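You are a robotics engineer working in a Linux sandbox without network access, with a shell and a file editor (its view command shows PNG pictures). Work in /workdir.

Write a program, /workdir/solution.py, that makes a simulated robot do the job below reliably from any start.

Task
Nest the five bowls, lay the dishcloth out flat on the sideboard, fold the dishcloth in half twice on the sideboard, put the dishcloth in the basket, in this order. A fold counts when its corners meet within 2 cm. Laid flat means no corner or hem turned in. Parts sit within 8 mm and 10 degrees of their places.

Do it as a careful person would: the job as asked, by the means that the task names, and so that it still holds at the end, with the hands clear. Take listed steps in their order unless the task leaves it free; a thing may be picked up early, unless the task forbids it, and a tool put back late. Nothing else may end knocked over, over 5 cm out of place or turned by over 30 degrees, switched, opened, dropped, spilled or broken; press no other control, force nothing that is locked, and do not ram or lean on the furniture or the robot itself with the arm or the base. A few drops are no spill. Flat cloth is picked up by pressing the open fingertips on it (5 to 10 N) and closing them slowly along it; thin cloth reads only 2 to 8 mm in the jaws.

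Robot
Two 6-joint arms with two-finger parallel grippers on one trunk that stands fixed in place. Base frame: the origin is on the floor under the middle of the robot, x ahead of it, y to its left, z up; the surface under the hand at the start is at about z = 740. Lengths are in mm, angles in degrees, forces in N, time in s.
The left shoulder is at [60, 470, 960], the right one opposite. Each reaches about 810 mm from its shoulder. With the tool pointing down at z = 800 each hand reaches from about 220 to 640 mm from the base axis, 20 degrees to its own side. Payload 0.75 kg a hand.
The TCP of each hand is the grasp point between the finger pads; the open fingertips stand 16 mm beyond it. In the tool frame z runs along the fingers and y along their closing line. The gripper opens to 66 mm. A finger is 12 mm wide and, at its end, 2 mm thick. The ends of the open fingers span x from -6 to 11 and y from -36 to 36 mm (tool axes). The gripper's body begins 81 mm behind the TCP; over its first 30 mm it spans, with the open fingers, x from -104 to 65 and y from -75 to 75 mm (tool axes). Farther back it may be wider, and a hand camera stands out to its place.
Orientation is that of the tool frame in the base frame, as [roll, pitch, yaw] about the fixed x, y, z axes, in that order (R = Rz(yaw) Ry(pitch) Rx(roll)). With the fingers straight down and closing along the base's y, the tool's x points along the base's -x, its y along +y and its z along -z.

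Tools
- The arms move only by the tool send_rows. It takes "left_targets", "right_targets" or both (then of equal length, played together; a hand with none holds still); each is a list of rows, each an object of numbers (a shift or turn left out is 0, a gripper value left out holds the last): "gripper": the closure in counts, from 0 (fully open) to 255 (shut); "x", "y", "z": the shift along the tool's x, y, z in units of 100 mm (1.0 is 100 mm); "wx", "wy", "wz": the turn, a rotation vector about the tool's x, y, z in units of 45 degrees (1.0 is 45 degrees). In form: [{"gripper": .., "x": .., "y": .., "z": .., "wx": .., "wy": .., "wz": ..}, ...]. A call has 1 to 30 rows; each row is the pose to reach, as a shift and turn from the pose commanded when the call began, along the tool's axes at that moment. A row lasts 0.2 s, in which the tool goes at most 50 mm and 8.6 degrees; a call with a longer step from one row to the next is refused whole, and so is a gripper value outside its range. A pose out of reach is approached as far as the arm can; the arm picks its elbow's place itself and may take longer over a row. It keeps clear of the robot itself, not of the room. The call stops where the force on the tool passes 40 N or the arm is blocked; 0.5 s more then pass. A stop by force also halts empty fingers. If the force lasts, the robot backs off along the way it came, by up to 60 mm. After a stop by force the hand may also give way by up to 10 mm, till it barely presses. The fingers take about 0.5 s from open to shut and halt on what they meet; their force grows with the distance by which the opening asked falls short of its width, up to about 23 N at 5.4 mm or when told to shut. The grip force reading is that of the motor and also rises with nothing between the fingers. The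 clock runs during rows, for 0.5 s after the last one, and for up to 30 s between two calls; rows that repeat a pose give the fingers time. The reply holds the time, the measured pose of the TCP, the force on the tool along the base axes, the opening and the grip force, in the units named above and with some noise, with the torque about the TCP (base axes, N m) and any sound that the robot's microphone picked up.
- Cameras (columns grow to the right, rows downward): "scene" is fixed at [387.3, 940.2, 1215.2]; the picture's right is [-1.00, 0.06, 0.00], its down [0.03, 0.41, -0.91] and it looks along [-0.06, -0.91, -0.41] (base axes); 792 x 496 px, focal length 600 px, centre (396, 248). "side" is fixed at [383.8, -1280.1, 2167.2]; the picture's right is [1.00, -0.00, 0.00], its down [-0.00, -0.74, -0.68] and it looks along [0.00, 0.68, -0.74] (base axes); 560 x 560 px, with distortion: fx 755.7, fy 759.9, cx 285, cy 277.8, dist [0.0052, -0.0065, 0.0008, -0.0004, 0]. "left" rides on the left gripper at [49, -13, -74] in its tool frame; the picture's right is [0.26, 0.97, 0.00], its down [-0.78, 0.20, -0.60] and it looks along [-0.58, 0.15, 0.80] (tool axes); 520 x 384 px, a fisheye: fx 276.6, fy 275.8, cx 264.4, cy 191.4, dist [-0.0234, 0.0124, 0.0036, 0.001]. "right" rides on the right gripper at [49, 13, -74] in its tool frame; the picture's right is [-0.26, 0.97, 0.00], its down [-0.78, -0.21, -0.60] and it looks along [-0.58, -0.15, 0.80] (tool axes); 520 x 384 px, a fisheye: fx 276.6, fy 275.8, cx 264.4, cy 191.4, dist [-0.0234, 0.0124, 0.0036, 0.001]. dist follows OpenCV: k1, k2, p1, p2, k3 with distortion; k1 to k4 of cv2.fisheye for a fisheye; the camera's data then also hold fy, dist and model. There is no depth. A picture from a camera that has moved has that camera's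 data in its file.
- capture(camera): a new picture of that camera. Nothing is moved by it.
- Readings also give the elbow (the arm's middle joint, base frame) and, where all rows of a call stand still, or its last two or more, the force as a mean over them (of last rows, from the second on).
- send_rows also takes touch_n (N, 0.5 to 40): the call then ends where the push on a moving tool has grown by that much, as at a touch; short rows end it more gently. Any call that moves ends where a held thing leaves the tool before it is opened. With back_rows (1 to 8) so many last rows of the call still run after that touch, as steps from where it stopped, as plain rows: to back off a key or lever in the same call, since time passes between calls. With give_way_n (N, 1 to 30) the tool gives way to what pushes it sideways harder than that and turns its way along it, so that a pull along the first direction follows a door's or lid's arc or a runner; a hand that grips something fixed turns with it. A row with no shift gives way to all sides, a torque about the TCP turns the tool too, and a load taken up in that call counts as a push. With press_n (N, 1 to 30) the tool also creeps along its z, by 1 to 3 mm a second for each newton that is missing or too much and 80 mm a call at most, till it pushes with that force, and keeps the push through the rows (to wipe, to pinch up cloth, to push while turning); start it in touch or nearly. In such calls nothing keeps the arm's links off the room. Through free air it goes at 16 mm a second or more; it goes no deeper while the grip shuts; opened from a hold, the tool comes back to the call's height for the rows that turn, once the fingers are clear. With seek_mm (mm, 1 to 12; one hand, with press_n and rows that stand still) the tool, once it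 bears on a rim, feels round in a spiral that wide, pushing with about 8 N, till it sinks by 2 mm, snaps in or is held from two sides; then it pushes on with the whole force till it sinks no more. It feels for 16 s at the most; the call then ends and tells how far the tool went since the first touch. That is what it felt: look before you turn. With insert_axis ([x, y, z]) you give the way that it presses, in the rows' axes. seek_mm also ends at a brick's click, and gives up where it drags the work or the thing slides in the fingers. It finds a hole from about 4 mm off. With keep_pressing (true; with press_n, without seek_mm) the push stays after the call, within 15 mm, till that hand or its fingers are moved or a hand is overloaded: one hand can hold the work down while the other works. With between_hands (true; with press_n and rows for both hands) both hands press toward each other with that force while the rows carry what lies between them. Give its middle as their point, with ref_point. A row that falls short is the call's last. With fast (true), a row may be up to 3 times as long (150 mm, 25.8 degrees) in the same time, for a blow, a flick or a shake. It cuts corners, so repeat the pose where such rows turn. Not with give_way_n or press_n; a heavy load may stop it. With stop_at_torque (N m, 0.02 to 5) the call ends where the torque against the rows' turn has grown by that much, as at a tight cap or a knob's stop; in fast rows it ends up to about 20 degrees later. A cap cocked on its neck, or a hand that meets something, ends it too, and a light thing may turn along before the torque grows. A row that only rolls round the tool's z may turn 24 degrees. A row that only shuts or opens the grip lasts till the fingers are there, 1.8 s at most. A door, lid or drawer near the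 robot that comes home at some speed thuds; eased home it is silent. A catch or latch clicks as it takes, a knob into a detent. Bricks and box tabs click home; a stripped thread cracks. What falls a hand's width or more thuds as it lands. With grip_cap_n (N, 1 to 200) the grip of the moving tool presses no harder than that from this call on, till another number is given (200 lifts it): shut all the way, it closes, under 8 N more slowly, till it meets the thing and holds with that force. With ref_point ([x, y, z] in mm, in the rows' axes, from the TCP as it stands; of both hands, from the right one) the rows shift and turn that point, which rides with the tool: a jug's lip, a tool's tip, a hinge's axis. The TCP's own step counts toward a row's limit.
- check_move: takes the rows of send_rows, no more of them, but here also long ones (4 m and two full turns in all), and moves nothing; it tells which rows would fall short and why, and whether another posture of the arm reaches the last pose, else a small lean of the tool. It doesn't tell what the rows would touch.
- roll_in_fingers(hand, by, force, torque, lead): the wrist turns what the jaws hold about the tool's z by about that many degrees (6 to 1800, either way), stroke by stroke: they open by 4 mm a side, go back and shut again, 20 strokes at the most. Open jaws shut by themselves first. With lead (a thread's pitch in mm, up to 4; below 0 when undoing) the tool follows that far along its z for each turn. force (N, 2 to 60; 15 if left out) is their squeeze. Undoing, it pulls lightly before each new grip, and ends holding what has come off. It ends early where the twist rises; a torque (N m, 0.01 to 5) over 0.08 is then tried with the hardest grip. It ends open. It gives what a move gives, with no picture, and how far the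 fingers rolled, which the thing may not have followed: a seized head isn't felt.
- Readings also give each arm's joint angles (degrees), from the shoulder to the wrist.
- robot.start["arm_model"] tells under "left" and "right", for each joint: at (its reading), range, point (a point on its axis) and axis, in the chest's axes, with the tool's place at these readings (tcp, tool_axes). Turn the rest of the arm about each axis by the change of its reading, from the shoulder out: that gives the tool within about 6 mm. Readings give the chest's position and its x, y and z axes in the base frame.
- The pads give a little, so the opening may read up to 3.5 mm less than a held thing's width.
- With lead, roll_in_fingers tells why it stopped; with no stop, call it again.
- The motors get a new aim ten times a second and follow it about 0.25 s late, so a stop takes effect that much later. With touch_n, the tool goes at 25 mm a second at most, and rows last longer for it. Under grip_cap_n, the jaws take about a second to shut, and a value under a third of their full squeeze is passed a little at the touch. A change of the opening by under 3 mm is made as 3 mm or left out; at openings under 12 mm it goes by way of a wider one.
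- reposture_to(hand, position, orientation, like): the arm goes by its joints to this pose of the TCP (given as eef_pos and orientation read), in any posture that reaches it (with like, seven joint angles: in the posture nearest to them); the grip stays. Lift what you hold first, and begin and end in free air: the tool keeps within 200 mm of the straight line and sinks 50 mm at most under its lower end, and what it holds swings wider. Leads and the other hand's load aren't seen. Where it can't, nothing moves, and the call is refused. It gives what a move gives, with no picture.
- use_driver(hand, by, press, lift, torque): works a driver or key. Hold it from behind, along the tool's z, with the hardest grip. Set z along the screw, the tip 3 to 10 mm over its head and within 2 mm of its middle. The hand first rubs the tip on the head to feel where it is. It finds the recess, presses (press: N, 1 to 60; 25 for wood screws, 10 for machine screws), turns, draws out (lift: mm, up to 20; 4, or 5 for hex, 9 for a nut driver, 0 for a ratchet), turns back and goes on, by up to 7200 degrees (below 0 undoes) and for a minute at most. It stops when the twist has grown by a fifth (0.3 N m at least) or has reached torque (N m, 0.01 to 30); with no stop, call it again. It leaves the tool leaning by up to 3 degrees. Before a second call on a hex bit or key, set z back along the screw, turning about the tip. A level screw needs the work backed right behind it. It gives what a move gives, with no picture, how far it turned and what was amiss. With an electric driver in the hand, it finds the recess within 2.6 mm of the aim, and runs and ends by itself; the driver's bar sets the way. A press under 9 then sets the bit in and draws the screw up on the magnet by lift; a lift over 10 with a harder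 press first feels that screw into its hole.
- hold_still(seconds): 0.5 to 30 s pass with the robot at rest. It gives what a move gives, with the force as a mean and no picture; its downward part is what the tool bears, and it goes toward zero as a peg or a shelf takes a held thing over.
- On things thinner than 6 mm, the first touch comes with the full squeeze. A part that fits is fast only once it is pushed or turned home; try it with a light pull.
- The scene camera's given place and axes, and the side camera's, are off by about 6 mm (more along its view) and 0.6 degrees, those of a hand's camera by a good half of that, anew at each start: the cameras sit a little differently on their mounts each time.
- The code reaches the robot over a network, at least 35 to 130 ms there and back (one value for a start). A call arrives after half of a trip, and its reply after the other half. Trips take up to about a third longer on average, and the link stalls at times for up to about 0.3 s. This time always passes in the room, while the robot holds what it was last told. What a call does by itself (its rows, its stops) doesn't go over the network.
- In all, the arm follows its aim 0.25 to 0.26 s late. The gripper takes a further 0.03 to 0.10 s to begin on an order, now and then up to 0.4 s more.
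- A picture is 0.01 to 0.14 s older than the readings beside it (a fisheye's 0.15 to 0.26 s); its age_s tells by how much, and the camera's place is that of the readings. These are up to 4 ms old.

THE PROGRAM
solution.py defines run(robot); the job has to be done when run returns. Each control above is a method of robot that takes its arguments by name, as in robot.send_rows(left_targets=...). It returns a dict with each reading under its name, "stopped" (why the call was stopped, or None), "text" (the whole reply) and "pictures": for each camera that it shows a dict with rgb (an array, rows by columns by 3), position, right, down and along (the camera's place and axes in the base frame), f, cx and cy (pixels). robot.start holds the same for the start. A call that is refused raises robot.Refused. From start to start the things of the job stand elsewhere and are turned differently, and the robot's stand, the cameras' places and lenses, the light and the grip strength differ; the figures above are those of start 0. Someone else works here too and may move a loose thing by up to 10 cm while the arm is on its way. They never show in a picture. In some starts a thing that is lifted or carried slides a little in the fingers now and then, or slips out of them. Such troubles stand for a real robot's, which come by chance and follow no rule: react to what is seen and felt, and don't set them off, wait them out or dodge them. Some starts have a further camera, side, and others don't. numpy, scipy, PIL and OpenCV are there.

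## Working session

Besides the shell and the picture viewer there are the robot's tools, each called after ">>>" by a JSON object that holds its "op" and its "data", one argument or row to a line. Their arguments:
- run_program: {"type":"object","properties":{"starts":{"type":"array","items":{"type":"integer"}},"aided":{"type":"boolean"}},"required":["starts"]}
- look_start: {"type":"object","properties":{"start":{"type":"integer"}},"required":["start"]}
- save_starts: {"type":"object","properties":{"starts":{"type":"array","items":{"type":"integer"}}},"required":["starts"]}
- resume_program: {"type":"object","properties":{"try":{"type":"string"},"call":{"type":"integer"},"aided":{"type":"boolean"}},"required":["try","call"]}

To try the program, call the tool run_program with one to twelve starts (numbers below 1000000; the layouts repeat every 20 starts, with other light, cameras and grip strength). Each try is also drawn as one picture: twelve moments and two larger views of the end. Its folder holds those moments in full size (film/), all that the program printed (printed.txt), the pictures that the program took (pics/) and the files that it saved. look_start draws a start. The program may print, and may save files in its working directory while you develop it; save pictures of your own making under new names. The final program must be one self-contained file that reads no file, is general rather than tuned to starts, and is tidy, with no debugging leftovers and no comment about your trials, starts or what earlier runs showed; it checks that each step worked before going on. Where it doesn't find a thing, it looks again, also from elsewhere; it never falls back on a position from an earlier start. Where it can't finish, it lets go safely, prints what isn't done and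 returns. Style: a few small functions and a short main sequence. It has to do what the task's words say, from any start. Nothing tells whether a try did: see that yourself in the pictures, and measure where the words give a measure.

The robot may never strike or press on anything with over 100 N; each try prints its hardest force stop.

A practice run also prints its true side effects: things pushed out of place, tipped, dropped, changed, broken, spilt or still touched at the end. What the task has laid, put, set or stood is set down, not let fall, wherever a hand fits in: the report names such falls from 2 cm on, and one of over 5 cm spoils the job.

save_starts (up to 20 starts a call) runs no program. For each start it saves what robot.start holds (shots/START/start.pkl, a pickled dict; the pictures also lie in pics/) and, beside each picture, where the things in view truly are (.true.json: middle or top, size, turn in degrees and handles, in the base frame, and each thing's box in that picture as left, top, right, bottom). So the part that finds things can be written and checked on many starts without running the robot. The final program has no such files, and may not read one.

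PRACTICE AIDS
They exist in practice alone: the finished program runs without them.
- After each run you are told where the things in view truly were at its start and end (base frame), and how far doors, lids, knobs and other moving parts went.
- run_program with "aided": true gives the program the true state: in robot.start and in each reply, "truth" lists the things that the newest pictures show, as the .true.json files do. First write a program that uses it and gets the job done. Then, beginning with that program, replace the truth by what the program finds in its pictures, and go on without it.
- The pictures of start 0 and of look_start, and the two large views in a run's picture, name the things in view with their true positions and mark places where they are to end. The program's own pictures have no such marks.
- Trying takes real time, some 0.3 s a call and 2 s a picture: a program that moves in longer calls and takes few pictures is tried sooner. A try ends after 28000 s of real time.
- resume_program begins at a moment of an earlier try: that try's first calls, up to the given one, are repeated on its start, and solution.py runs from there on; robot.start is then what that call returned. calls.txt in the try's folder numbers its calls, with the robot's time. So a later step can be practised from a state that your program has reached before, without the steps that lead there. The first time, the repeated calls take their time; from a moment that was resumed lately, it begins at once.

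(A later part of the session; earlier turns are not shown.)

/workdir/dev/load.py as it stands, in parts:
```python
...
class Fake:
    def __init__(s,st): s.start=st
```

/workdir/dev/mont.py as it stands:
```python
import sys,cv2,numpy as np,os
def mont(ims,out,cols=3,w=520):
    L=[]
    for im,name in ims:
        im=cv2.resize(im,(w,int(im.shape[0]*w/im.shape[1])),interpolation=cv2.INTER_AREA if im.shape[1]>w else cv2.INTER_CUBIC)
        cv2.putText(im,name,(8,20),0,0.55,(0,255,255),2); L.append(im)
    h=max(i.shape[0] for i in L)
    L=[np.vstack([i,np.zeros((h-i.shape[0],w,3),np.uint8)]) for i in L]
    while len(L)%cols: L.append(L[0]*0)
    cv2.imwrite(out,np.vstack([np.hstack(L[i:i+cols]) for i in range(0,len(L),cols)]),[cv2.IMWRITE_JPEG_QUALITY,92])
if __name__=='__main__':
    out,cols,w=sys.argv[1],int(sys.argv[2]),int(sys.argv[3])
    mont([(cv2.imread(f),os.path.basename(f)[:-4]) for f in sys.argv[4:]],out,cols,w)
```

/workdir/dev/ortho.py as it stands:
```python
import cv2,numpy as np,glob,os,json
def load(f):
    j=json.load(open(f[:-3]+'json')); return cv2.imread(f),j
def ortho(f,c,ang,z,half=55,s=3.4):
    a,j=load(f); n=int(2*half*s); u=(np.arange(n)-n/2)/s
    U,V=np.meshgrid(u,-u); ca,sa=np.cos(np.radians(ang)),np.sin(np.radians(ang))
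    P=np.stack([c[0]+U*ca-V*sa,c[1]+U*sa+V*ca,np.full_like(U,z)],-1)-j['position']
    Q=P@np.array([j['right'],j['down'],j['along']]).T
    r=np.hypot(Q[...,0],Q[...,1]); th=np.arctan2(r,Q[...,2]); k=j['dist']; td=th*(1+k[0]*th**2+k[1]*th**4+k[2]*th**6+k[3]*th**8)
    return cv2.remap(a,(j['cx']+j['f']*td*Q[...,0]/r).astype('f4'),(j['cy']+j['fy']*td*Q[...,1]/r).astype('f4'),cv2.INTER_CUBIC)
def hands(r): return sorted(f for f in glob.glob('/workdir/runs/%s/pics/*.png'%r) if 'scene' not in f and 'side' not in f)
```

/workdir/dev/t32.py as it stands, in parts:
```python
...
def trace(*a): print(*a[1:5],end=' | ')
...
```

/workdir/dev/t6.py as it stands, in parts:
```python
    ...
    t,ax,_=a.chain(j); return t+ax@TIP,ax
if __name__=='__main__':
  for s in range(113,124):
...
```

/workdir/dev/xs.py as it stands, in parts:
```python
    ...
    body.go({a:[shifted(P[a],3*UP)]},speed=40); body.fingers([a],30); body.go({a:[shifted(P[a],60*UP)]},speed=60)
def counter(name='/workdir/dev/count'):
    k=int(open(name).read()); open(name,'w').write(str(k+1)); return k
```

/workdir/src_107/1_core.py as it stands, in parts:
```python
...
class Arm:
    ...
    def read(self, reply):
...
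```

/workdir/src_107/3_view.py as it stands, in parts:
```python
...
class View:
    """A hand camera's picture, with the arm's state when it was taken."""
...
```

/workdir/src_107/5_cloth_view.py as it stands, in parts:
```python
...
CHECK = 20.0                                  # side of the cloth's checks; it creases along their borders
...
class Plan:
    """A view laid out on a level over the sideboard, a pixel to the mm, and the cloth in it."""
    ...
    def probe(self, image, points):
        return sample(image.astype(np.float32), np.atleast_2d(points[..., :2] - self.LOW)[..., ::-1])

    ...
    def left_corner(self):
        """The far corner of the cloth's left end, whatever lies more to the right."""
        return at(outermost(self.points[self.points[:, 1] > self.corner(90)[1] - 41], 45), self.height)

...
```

View /workdir/v/a.jpg

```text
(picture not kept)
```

```bash
cd /workdir; cat src/5_cloth_view.py
```

```text
# ---------------------------------------------------------------- seeing the cloth and the basket

LENGTH, BREADTH = 360.0, 280.0                # of the cloth
BASKET = np.array([271.0, 221.0, 43.0])       # its rim's length, breadth and height
CHECK = 20.0                                  # side of the cloth's checks; it creases along their borders


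def nearest_border(view, point, heading):
    """The border between checks that passes a point most closely, across a heading; None if unclear."""
    along, aside = np.meshgrid(np.arange(-40, 40.0), np.arange(-14, 15.0, 2))
    hidden = view.hidden().astype(np.float32)
    redness = np.log((view.rgb[..., 0] + 5) / (view.rgb[..., 1] + 5))
    best = 0.0
    for slant in np.arange(-0.3, 0.31, 0.06):
        pixels = view.pixels(point + (along + slant * aside)[..., None] * level(heading)
                             + aside[..., None] * level(heading + 90))
        weight = (1 - sample(hidden, pixels)) * np.cos(along * np.pi / 82)
        values = sample(redness, pixels)
        values -= (values * weight).sum(1, keepdims=True) / (weight.sum(1, keepdims=True) + 1e-6)
        wave = (values * weight * np.exp(1j * np.pi * along / CHECK)).sum()
        clarity = abs(wave) / np.sqrt((values ** 2 * weight).sum() * weight.sum() + 1e-6)
        if clarity > best:
            best, offset = clarity, (np.angle(wave) / np.pi * CHECK) % CHECK - CHECK / 2
    return point + offset * level(heading) if best > 0.4 else None


def outermost(points, heading):
    """Where a patch of points ends toward a heading."""
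    if not len(points):
        raise Mishap("the dishcloth was not seen where it should be")
    reach = points @ level(heading)[:2]
    return points[reach > reach.max() - 2].mean(0) + 2 * level(heading)[:2]


class Plan:
    """A view laid out on a level over the sideboard, a pixel to the mm, and the cloth in it."""
    LOW, SIZE = np.array([200, -560]), (480, 1000)

    def __init__(self, view, body, height=3.0, red=0.36):
        self.view, self.height = view, height
        xy = np.moveaxis(np.indices(self.SIZE), 0, -1) + self.LOW
        pixels = view.pixels(np.dstack([xy, np.full(self.SIZE, TOP + height)]))
        self.seen = sample((~view.hidden()).astype(np.float32), pixels) > 0.9
        logs = np.log(sample(view.rgb, pixels) + 4)
        self.redness, self.warmth = logs[..., 0] - logs[..., 1], logs[..., 1] - logs[..., 2]
        board = self.seen & (xy[..., 0] > body.front + 3) & (xy[..., 0] < body.wall - 3)
        for bowl_height in (0, 50):
            spots = xy + (view.eye[:2] - xy) * (bowl_height - height) / (view.eye[2] - TOP - height)
            board &= np.linalg.norm(spots - body.bowls[0].place[:2], axis=-1) > 62
        checks = shrink(board & (self.redness - self.warmth > red), 2)
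        self.cloth = np.zeros(self.SIZE, bool)
        if checks.sum() > 300:
            cool = board & (self.warmth < np.median(self.warmth[checks]) + 0.12)
            near = cv2.distanceTransform((~checks).astype(np.uint8), cv2.DIST_L2, 3) < 42
            _, labels = cv2.connectedComponents(grow(shrink(cool & near, 2), 2).astype(np.uint8))
            self.cloth = (np.bincount(labels[checks], minlength=labels.max() + 1) > 200)[labels] & (labels > 0)
        self.dyed = self.cloth & grow(shrink(self.redness - self.warmth > 0.07, 2), 2)
        self.points, self.checks = (np.argwhere(mask) + self.LOW for mask in (self.cloth, self.dyed))

    def probe(self, image, points):
        return sample(image.astype(np.float32), np.atleast_2d(points[..., :2] - self.LOW)[..., ::-1])

    def shows(self, point):
        """Whether all is in view for some way round a point."""
        return self.probe(shrink(self.seen, 8), point[None, None]).item() > 0.5

    def edge(self, point, heading):
        """Where the cloth's red and pink checks end on the way from a point of it toward a heading."""
        along, aside = np.meshgrid(np.arange(0, 220.0), np.arange(-20, 21.0, 2))
        band = point + along[..., None] * level(heading) + aside[..., None] * level(heading + 90)
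        dyed = self.probe(self.dyed, band) > 0.5
        return point + (np.percentile((dyed * along).max(1), 75) + 1.5) * level(heading)

    def corner(self, heading):
        """The cloth's outermost point toward a heading."""
        return at(outermost(self.points, heading), self.height)

    def hanging_corner(self):
        """The cloth's leftmost point; that of its dyed checks where glare passes for white ones."""
        corner, dyed = self.corner(90), at(outermost(self.checks, 90) + (-5, 6), self.height)
        return corner if apart(corner, dyed) < 12 else dyed

    def square_corner(self, heading):
        """The middle of a stack of corners toward a heading: near where the edges beside it would meet."""
        out, sides = level(heading), [level(heading + turn) for turn in (-45, 45)]
        near = self.checks[np.linalg.norm(self.checks - outermost(self.checks, heading), axis=1) < 57]
        meeting = at(sum(np.percentile(near @ side[:2], 99.5) * side for side in sides), self.height)
        return meeting + min((self.corner(heading) - meeting) @ out + 2, 0) * out

    def left_corner(self):
        """The far corner of the cloth's left end, whatever lies more to the right."""
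        return at(outermost(self.points[self.points[:, 1] > self.corner(90)[1] - 41], 45), self.height)

    def basket(self):
        """Middle and heading of the basket, whose wicker is yellower than the wood; None if not seen."""
        yellowness = cv2.GaussianBlur(self.warmth - self.redness, (0, 0), 1.5)
        bare = self.seen & ~grow(self.cloth, 4)
        wood, wicker = np.percentile(yellowness[bare & (self.warmth > 0.25)], (15, 90))
        votes = np.clip(3 * (yellowness - wood) / (wicker - wood + 1e-6) - 1.3, -1, 1) * bare
        best, found = 0.3, None
        for heading in range(-20, 21, 2):
            outline = cv2.boxPoints(((150, 170), tuple(BASKET[1::-1]), -heading)) * 16
            stencil = cv2.fillPoly(np.zeros((340, 300), np.float32), [outline.astype(np.int32)], 1, shift=4)
            scores = cv2.matchTemplate(votes.astype(np.float32), stencil / stencil.sum(), cv2.TM_CCORR)
            if scores.max() > best:
                best = scores.max()
                found = at(self.LOW + np.unravel_index(scores.argmax(), scores.shape) + (170, 150)), heading
        return found


def find_cloth(body, first=(410, -50)):
    """A plan that shows the cloth, from over a first place or else from the sideboard's ends."""
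    for arm, xy in ((body.right, first), (body.left, (410, 150)), (body.right, (410, -280))):
        plan = Plan(overlook(body, arm, at(xy), 360), body)
        if len(plan.points) > 5000:
            return plan
    raise Unfinished("the dishcloth was not found")


def see_corner(body, heading, guess):
    """The cloth's corner toward a heading, looked at from over it, and the plan that shows it."""
    for _ in range(4):
        plan = Plan(overlook(body, body.left if heading > 0 else body.right, guess, 260), body)
        corner = (plan if len(plan.points) > 2000 else find_cloth(body)).corner(heading)
        trace("corner", heading, guess[:2].round(), corner[:2].round(), plan.shows(corner), truly(body, corner))
        if plan.shows(corner) and apart(corner, guess) < 70:
            return corner, plan
        guess = corner
    raise Mishap("a corner of the dishcloth could not be seen")


def check_fold(plan, size):
    """Middle of the folded cloth in a plan and heading of its long side, if its outline has the size that it should."""
    if len(plan.checks) < 4000:
        raise Mishap("the folded dishcloth is not where it was laid")
    middle, sides, angle = cv2.minAreaRect(plan.checks.astype(np.float32))
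    trace("OUTLINE", np.round(middle), np.round(sides), round(angle), len(plan.points), truly())
    if abs(np.sort(sides) - size).max() > 45:
        raise Mishap("a fold did not come out even")
    return at(middle), angle + 90 * (sides[0] < sides[1])


def find_basket(body):
    """Middle and heading of the basket, looked at from over it."""
    point = at((440, -330))
    for other in (at((440, -220)), at((380, -400)), at((500, -330)), point):
        found = Plan(overlook(body, body.right, point - [25, 0, 0], 310), body, BASKET[2]).basket()
        trace("basket", found)
        if found and apart(found[0], point) < 50:
            return found
        point = found[0] if found else other
    raise Unfinished("the basket was not found")
```

```bash
cd /workdir; sed -n '/^class View/,/^class [A-UW-Z]/p' src/3_view.py | head -80; grep -n "def look" -A14 src/*.py | cut -d- -f3- ; ls dev | tr '\n' ' '; for r in runs/10[46]_start*; do echo -n "${r:5} "; grep -h "#[0-9]* hover" $r/trace.txt | sed -E 's/^[0-9]+ #[0-9]+ hover //; s/\|.*//; s/([0-9]+)\.[0-9]+/\1/g' | tr '\n' ';'; echo; done
```

```text
class View:
    """A hand camera's picture, with the arm's state when it was taken."""

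    def __init__(self, picture, arm):
        self.arm, self.joints, self.width = arm, arm.joints, arm.width
        self.rgb = cv2.GaussianBlur(picture["rgb"].astype(np.float32), (0, 0), 0.7)
        hue, self.saturation, self.value = cv2.split(cv2.cvtColor(self.rgb, cv2.COLOR_RGB2HSV))
        self.hue = np.where(hue > 300, hue - 360, hue)
        self.focal = np.array([picture["f"], picture["fy"]])
        self.centre = np.array([picture["cx"], picture["cy"]])
        self.bend = np.r_[np.array(picture["dist"])[::-1], 1.0]
        self.place()

    def place(self):
        """Work out the camera's pose from the arm's present calibration."""
        tcp, axes, _ = self.arm.chain(self.joints + self.arm.offset)
        self.tool = tcp, axes
        self.eye, self.axes = tcp + axes @ self.arm.mount[0], axes @ self.arm.mount[1]

    def pixels(self, points):
        local = (points - self.eye) @ self.axes
        angle = np.arctan2(np.linalg.norm(local[..., :2], axis=-1), local[..., 2])[..., None]
        return unit(local[..., :2]) * angle * np.polyval(self.bend, angle ** 2) * self.focal + self.centre

    def sights(self, pixels):
        """Directions of the pixels in the camera's own axes."""
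        plane = (pixels - self.centre) / self.focal
        angle = bent = np.linalg.norm(plane, axis=-1, keepdims=True)
        for _ in range(4):
            angle = bent / np.polyval(self.bend, angle ** 2)
        return np.concatenate([unit(plane) * np.sin(angle), np.cos(angle)], axis=-1)

    def on_level(self, pixels, height=0.0):
        rays = self.sights(pixels) @ self.axes.T
        return self.eye + rays * (TOP + height - self.eye[2]) / np.minimum(rays[..., 2:], -1e-3)

    def tool_pixels(self, points):
        return self.pixels(self.tool[0] + points @ self.tool[1].T)

    def hidden(self):
        """Mask of the picture's border and of what the fingers cover."""
        mask = np.ones(self.value.shape, np.uint8)
        mask[2:-2, 2:-2] = self.value[2:-2, 2:-2] < 12
        share = np.linspace(0, 1, 12)[:, None, None, None]
        for side in (-1, 1):
            hull = (FINGER_HULL + [0, self.width / 2, 0]) * [1, side, 1]
            lines = (hull[:, None] * share + hull * (1 - share)).reshape(-1, 3)
            cv2.fillConvexPoly(mask, cv2.convexHull(self.tool_pixels(lines).astype(np.int32)), 1)
        return grow(mask, 3)

    def coloured(self, low, high, least, most=1.0):
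        """Mask of a range of hue and saturation."""
        return ((self.hue >= low) & (self.hue <= high) & (self.saturation >= least)
                & (self.saturation <= most) & (self.value > 20))

    def outline(self, contour, barred):
        """Sub-pixel sights along a contour, off the barred mask, weighted by the edge's sharpness."""
        along = np.roll(contour, -4, 0) - np.roll(contour, 4, 0)
        keep = ~barred[contour[:, 1], contour[:, 0]] & (np.arange(len(contour)) % 3 == 0)
        points, across = contour[keep], unit(along[keep, ::-1] * [-1.0, 1.0])
        if len(points) < 8:
            return np.zeros((0, 3)), np.zeros(0)
        steps = np.arange(-3, 3.1, 0.25)
        profile = sample(self.rgb, points[:, None] + across[:, None] * steps[:, None])
        slope = np.linalg.norm(profile[:, 4:] - profile[:, :-4], axis=2)
        peak = np.maximum(slope - 0.85 * slope.max(1, keepdims=True), 0) + 1e-9
        shift = peak @ steps[2:-2] / peak.sum(1)
        return self.sights(points + across * shift[:, None]), np.clip(slope.max(1) / 15, 0.1, 1)


def sample(image, pixels):
    pixels = pixels.astype(np.float32)
    return cv2.remap(image, pixels[..., 0], pixels[..., 1], cv2.INTER_LINEAR)


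def disc(radius):
    return cv2.getStructuringElement(cv2.MORPH_ELLIPSE, (2 * radius + 1,) * 2)


def grow(mask, radius):
src/1_core.py:327:    def look(self, arm):
        picture = self.robot.capture(camera=arm.name)["pictures"][arm.name]
        return View(picture, arm)


a1.py a10.py a11.py a12.py a2.py a3.py a4.py a5.py a6.py a7.py a8.py a9.py ab.py b1.py b2.py b3.py bk.py bk2.py bo.py bo2.py bo3.py build.sh bw.py c1.py c2.py c3.py c4.py c5.py c6.py c7.py c8.py cal.pkl chk.py col.py count crop.py e1.py e2.py e3.py e4.py e5.py e6.py e7.py ends.py ev.py ev2.py final.py geo.py hook.py hook_old.py hv.py k1.py last.py lib0.py load.py m1.py m10.py m11.py m12.py m13.py m14.py m15.py m16.py m17.py m18.py m19.py m2.py m20.py m21.py m22.py m23.py m24.py m25.py m26.py m27.py m28.py m29.py m3.py m30.py m31.py m32.py m33.py m34.py m35.py m36.py m4.py m5.py m6.py m7.py m8.py m9.py mont.py n1.py n10.py n11.py n12.py n13.py n14.py n15.py n16.py n17.py n18.py n19.py n2.py n20.py n21.py n22.py n23.py n24.py n25.py n26.py n27.py n28.py n29.py n3.py n30.py n4.py n5.py n6.py n7.py n8.py n9.py ortho.py pin.py pl.py row.py sc.py shear.py show.sh st.py sum.sh t1.py t10.py t11.py t12.py t13.py t14.py t15.py t16.py t17.py t18.py t19.py t2.py t20.py t21.py t22.py t23.py t24.py t25.py t27.py t28.py t29.py t3.py t30.py t31.py t32.py t33.py t34.py t35.py t4.py t5.py t6.py t7.py t8.py t9.py tail.py tlog.py tr.sh views.py xp.py xq.py xr.py xs.py xt.py xu.py xv.py 104_start212 482 [465. 101. 743.] [[-1, -1], [2, -6]] ;
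104_start213 482 [499.  73. 743.] [[20, -4], [8, -20]] ;514 [521.  64. 743.] [[-2, 6], [-14, -11]] ;520 [520.  62. 743.] [[-1, 8], [-13, -9]] ;
104_start214 482 [475.  99. 743.] [[4, 3], [8, 1]] ;
104_start215 482 [480.  95. 743.] [[1, -1], [4, -2]] ;496 [481.  96. 743.] [[0, -1], [3, -3]] ;
104_start216 482 [476. 106. 743.] [[-10, 6], [-7, 4]] ;
104_start217 482 [482. 100. 743.] [[-4, 1], [-4, -0]] ;498 [482. 100. 743.] [[-4, 1], [-4, -0]] ;
104_start218 482 [484.  94. 743.] [[4, -21], [2, -3]] ;500 [484.  95. 743.] [[4, -21], [2, -4]] ;
104_start219 482 [480. 113. 743.] [[-1, -1], [4, -7]] ;
104_start220 482 [485. 105. 743.] [[9, -7], [11, -12]] ;500 [495. 104. 743.] [[-1, -6], [1, -11]] ;
104_start221 482 [477.  96. 743.] [[-6, 2], [-7, 2]] ;
104_start222 482 [469.  95. 743.] [[1, 2], [4, -3]] ;
104_start223 482 [468. 106. 743.] [[1, -1], [1, -4]] ;
106_start224 482 [463. 107. 743.] [[-4, -4], [-3, -7]] ;
106_start229 482 [471. 102. 743.] [[3, -2], [4, -4]] ;
106_start231 482 [478.  99. 743.] [[-0, -2], [-2, -0]] ;494 [478.  99. 743.] [[-0, -2], [-2, -0]] ;
106_start232 482 [466. 101. 743.] [[-1, -1], [1, -6]] ;
106_start234 482 [476. 101. 743.] [[5, 0], [6, -3]] ;
106_start236 482 [468. 100. 743.] [[-11, 6], [-7, 3]] ;
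106_start237 482 [482. 108. 743.] [[-4, 1], [18, -8]] ;497 [502.  99. 743.] [[-24, 10], [-2, 1]] ;518 [503. 100. 743.] [[-25, 9], [-3, 0]] ;
106_start238 482 [471. 103. 743.] [[0, -4], [-1, -2]] ;
106_start239 482 [488. 100. 743.] [[-2, -1], [-0, -1]] ;504 [489. 100. 743.] [[-3, -0], [-1, -1]] ;
106_start240 482 [486. 101. 743.] [[2, -1], [3, -6]] ;502 [485. 101. 743.] [[3, -0], [4, -5]] ;
106_start241 482 [484. 116. 743.] [[-1, 4], [-91, 14]] ;500 [487. 116. 743.] [[-4, 4], [-94, 14]] ;
106_start242 482 [480. 105. 743.] [[-0, 2], [3, -3]] ;496 [480. 105. 743.] [[-0, 2], [3, -3]] ;
```

```bash
cd /workdir; cat dev/hv.py | head -40; cat dev/load.py | head -30; cat runs/107_start248/pics/360_left.json | tr -d ' \n' | cut -c1-700
```

```text
# hv.py run label:cam[:nth] ... -- starts : picture taken nearest after/before a trace label
import sys,glob,re,cv2,numpy as np
a=sys.argv[1:]; i=a.index('--'); run=a[0]; rows=[]
for s in a[i+1:]:
    d='runs/%s_start%s/'%(run,s); t=open(d+'trace.txt').read(); t=t[t.index('checkpoint flat'):] if 'checkpoint flat' in t else t; L=[]
    for sel in a[1:i]:
        p=sel.split(':'); cam=dict(s='scene',l='left',r='right',d='side')[p[1][0]]
        m=re.findall(r'#(\d+) (?:checkpoint )?'+p[0]+' ',t); n=int(p[2]) if len(p)>2 else 0
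        if len(m)<=n: L.append(np.zeros((300,375,3),np.uint8)); continue
        c=int(m[n]); fs=glob.glob(d+'pics/*_%s.png'%cam); f=min(fs,key=lambda f:abs(int(f.split('/')[-1][:3])-c-.3)); im=cv2.imread(f)
        im=im[(60 if p[1]=='sh' else 130):(340 if p[1]=='sh' else 370),(200 if p[1]=='sh' else 220):(550 if p[1]=='sh' else 520)] if cam=='scene' else im[0:352,40:480] if cam!='side' else im
        im=cv2.resize(im,(375,300),interpolation=cv2.INTER_CUBIC); im=(255*(im/255.)**0.75).astype(np.uint8)
        cv2.putText(im,s+' '+p[0]+' '+f.split('/')[-1][:-4],(5,16),0,0.5,(0,255,255),1); L.append(im)
    rows.append(np.hstack(L))
cv2.imwrite('v/a.jpg',np.vstack(rows),[cv2.IMWRITE_JPEG_QUALITY,88])
import glob,pickle,json,sys,time
for f in sorted(glob.glob('/workdir/src/[1-6]_*.py')): exec(compile(open(f).read(),f,'exec'))
np.set_printoptions(linewidth=200,suppress=True)
from geo import truth,start
from mont import mont
def trace(*a): print(*a)
class Fake:
    def __init__(s,st): s.start=st
{"position":[470.3,105.8,868.1],"right":[-0.2788,0.6539,-0.7033],"down":[0.7823,0.5795,0.2286],"along":[0.5571,-0.4864,-0.673],"f":276.6,"cx":264.4,"cy":191.4,"fy":275.8,"dist":[-0.0234,0.0124,0.0036,0.001],"model":"fisheye","age_s":0.164}
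```

```bash
cd /workdir; cat > dev/hov.py <<'E'
import sys,types; sys.path.insert(0,'/workdir/dev')
from load import *
import ortho as O
def view_of(f,width=2):
    j=json.load(open(f[:-3]+'json')); v=View.__new__(View); name='left' if 'left' in f else 'right'
    j['rgb']=cv2.imread(f)[...,::-1].copy(); arm=types.SimpleNamespace(joints=None,width=width)
    v.place=lambda:None; View.__init__(v,j,arm)
    v.eye=np.array(j['position']); v.axes=np.array([j['right'],j['down'],j['along']]).T
    s=1 if name=='left' else -1
    M=np.array([[0.26*s,0.97,0],[-0.78,0.2*s,-0.6],[-0.58,0.15*s,0.8]]).T; u,_,w=np.linalg.svd(M); M=u@w
    R=v.axes@M.T; v.tool=v.eye-R@[49,-13*s,-74],R
    return v
body=types.SimpleNamespace(front=240,wall=650,bowls=[types.SimpleNamespace(place=np.array([340,368,740.]))])
def hovers(r):
    fs=O.hands(r); li=[i for i,f in enumerate(fs) if 'left' in f]; out=[]
    for i in li[::-1]:
        p=json.load(open(fs[i][:-3]+'json'))
        if p['along'][0]>0.4 and p['along'][1]<-0.3 and p['position'][2]<900: out.insert(0,fs[i])
        elif out: break
    return out
if __name__=='__main__':
    ims=[]
    for r in sys.argv[1:]:
        for f in hovers(r):
            v=view_of(f); p=Plan(v,body); c=p.left_corner(); print(r,f[-12:],v.tool[0].round(),c.round())
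            a=O.ortho(f,(480,80),0,743,75,2.5); n=a.shape[0]
            px=lambda q:(int(n/2+(q[0]-480)*2.5),int(n/2-(q[1]-80)*2.5))
            for k in cv2.findContours(p.cloth.astype(np.uint8),cv2.RETR_LIST,cv2.CHAIN_APPROX_NONE)[0]:
                for q in k[:,0,::-1]+p.LOW: cv2.circle(a,px(q),0,(0,255,255),-1)
            cv2.circle(a,px(c),5,(0,255,0),2); ims.append(cv2.putText(a,r[-3:]+' '+f[-12:-9],(5,20),0,0.6,(0,255,0),2))
    while len(ims)%4: ims.append(ims[0]*0)
    cv2.imwrite('/workdir/v/a.jpg',np.vstack([np.hstack(ims[i:i+4]) for i in range(0,len(ims),4)]))
E
python3 dev/hov.py 107_start248 107_start252 107_start243 106_start237 106_start236
```

```text
107_start248 348_left.png [479.  60. 806.] [481. 115. 743.]
107_start248 353_left.png [506.  61. 808.] [496. 110. 743.]
107_start248 360_left.png [517.  60. 807.] [497. 110. 743.]
107_start252 324_left.png [479.  57. 803.] [483. 101. 743.]
107_start252 329_left.png [501.  57. 803.] [484. 104. 743.]
107_start243 349_left.png [480.  58. 803.] [487.  81. 743.]
107_start243 357_left.png [511.  58. 804.] [508.  78. 743.]
107_start243 366_left.png [521.  58. 804.] [509.  81. 743.]
106_start237 346_left.png [465.  57. 797.] [476.  96. 743.]
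106_start237 353_left.png [481.  57. 797.] [487.  96. 743.]
106_start237 361_left.png [504.  56. 796.] [489.  99. 743.]
106_start236 357_left.png [478.  66. 811.] [462. 101. 743.]
```

View /workdir/v/a.jpg

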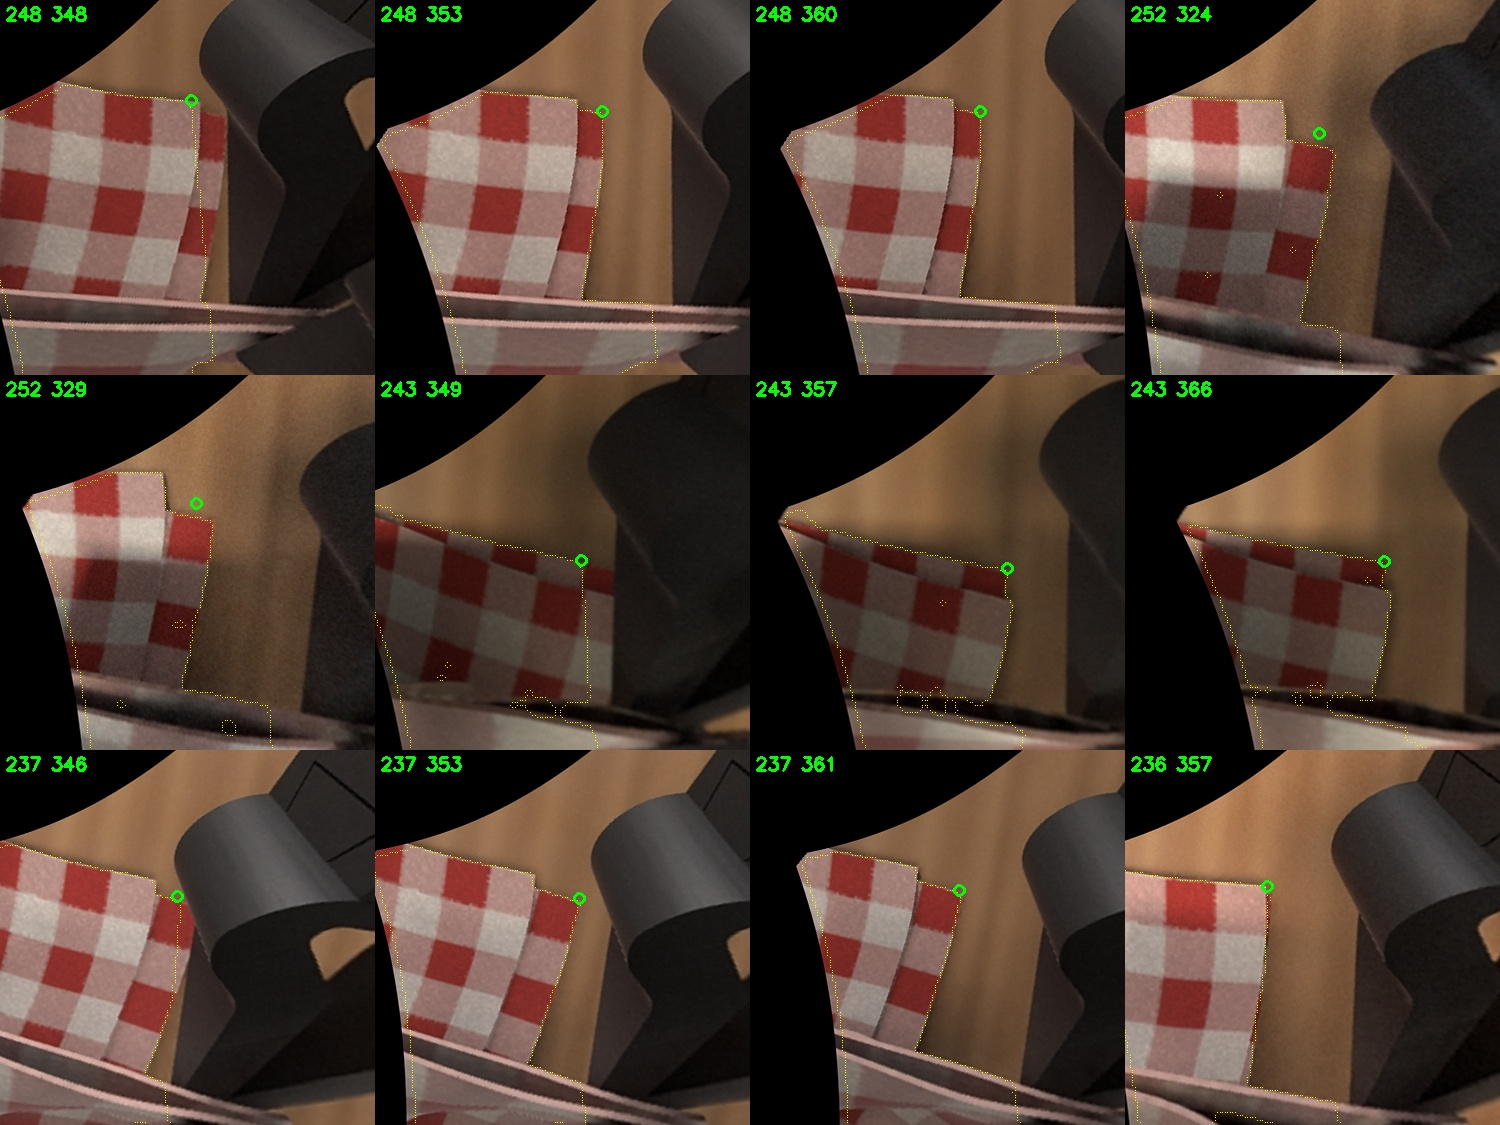

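```bash
cd /workdir; for r in runs/096_start*; do echo "$(echo $r | cut -c6-18) $(grep -o "'skew[a-z]*': [-0-9.]*" $r/trace.txt | head -1) $(grep -E "checkpoint fold1| raised | in | spread " $r/trace.txt | sed -E 's/^[0-9]+ #[0-9]+ (checkpoint )?([a-z0-9]+).*GAPS (\[[^]]*\]).*/\2\3/' | cut -c1-30 | head -5| tr '\n' ' ')"; done | sort -k3 -n
cat > dev/stag.py <<'E'
import sys,re; sys.path.insert(0,'/workdir/dev')
from hov import *
def red_hem(plan, corner, inward):
    """How broad the red checks are along the long hem beside a corner, the cloth lying inward of it in x and y."""
    across, along = np.meshgrid(np.arange(-20, 45.0), np.arange(3, 43.0))
    band = corner + inward * np.dstack([across, along, 0 * along])
    depth = np.cumsum(plan.probe(plan.cloth, band) > 0.5, axis=1)
    return ((depth > 0) & (depth <= 16) & (plan.probe(plan.redness - plan.warmth, band) > 0.45)).sum() / CHECK
for r in sorted(sum([glob.glob('/workdir/runs/%s_start*'%b) for b in sys.argv[1:]],[])):
    r=r.split('/')[-1]; out=[]
    for f in hovers(r):
        v=view_of(f); p=Plan(v,body)
        try: c=p.left_corner()
        except Exception as e: out.append('x'); continue
        out.append('%.1f'%red_hem(p,c,-1))
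    try: t=re.findall(r'#\d+ turn .*GAPS \[.*?\] (\[.*?\])',open('/workdir/runs/%s/trace.txt'%r).read())
    except OSError: t=''
    print(r,out,t)
E
python3 dev/stag.py 103 104 105 106 107
```

```text
096_start122 'skew': -13 fold1[-3, -8, 2] raised[4, -10, 3] in[-5, -2, 2] spread[-7, -2, 0] 
096_start125 'skew': -13 fold1[2, -10, 2] raised[10, -13, -1] in[8, -16, 9] 400 #291 !! send_rows stopped  
096_start128 'skew': -13 fold1[9, -11, 2] raised[5, -9, -1] in[1, -8, -2] spread[2, -8, -1] 
096_start131 'skew': -13 fold1[-1, -9, 3] raised[9, -14, -2] in[34, -8, 0] 417 #291 !! send_rows stopped  
096_start121 'skew': -3 fold1[-3, -5, 2] raised[-2, -8, 4] in[-5, -6, 2] spread[-6, -6, 0] 
096_start124 'skew': -3 fold1[-3, -6, 2] raised[12, -6, 12] in[-3, -10, 3] 
096_start127 'skew': -3 fold1[-1, -5, 2] raised[0, -7, 4] in[-3, -4, 1] spread[-5, -4, 0] 
096_start130 'skew': -3 fold1[-1, -3, 2] raised[-9, -13, 15] in[-11, -30, -29] spread[-7, -41, -47] 
096_start120 'skew': 7 fold1[0, -3, 2] raised[1, -6, 3] in[-1, -5, 0] spread[-1, -5, 0] 
096_start123 'skew': 7 fold1[1, -2, 2] raised[10, -7, 2] in[1, -8, 3] 412 #291 !! send_rows stopped  
096_start126 'skew': 7 fold1[1, -3, 2] raised[0, -4, 4] in[-1, -6, 2] spread[-2, -5, 2] 
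096_start129 'skew': 7 fold1[0, -3, 2] raised[10, -6, -1] in[18, -6, 6] 
103_start200 ['0.9', '0.0'] ['[-1, 2, -1]']
103_start201 ['0.0'] ['[0, -1, -2]']
103_start202 ['0.0'] ['[2, -7, -1]']
103_start203 ['2.0'] ['[5, -5, -1]']
103_start204 ['0.0'] ['[-2, 2, -2]']
103_start205 ['x'] ['[1, -7, -1]']
103_start206 ['0.0'] ['[0, -3, -2]']
103_start207 ['0.0'] ['[0, -3, -2]']
103_start208 ['3.9'] ['[6, -9, -1]']
103_start209 ['1.5'] ['[5, -10, -1]']
103_start210 ['0.0'] ['[-1, 2, -2]']
103_start211 ['0.0'] ['[-2, 3, -1]']
104_start212 ['0.1'] ['[3, -5, -1]']
104_start213 ['13.6', '0.0', '0.0'] ['[-12, -16, -29]']
104_start214 ['1.8'] ['[4, -2, -2]']
104_start215 ['1.6', '1.9'] ['[3, -2, -2]']
104_start216 ['0.0'] ['[3, -2, -2]']
104_start217 ['0.0', '0.0'] ['[0, -1, -2]']
104_start218 ['10.2', '10.0'] ['[-2, 18, -2]']
104_start219 ['1.6'] ['[6, -5, -2]']
104_start220 ['0.0', '0.1'] ['[2, -5, -1]']
104_start221 ['0.0'] ['[-1, 0, -2]']
104_start222 ['0.4'] ['[3, -4, -2]']
104_start223 ['0.0'] ['[0, -3, -2]']
105_start224 ['0.0', '0.0'] 
105_start225 ['0.8', '0.0', '0.0'] 
105_start226 ['2.1', '0.0', '0.0'] 
105_start227 ['0.0', '0.0'] 
105_start228 ['4.0'] 
105_start229 [] 
105_start230 ['0.0'] 
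105_start231 ['2.4'] 
105_start232 ['17.1'] 
105_start233 ['0.0', '0.0'] 
105_start234 ['1.1'] 
105_start235 ['0.0'] 
106_start224 ['0.0'] ['[1, -3, -2]']
106_start229 ['0.0'] ['[2, -2, -2]']
106_start231 ['0.0', '0.0'] ['[-2, 2, -2]']
106_start232 ['0.0'] ['[2, -5, -2]']
106_start234 ['0.0'] ['[1, -3, -1]']
106_start236 ['0.7'] ['[4, -3, -2]']
106_start237 ['14.3', '18.4', '18.9'] ['[22, -9, -1]']
106_start238 ['0.0'] ['[-1, 2, -1]']
106_start239 ['0.0', '0.0'] ['[2, 0, -2]']
106_start240 ['0.0', '0.0'] ['[1, -5, -1]']
106_start241 ['0.0', '0.0'] []
106_start242 ['0.0', '0.1'] ['[3, -6, -1]']
107_start243 ['13.0', '5.4', '5.0'] 
107_start244 ['0.0', '0.0'] 
107_start245 ['0.0'] 
107_start246 ['x'] 
107_start247 ['0.0', '0.0'] 
107_start248 ['0.0', '11.6', '11.2'] 
107_start249 ['0.0'] 
107_start250 ['14.9', '14.9'] 
107_start251 ['1.6'] 
107_start252 ['15.8', '15.6'] 
107_start253 ['0.0', '0.0'] 
107_start254 ['40.1'] 
```

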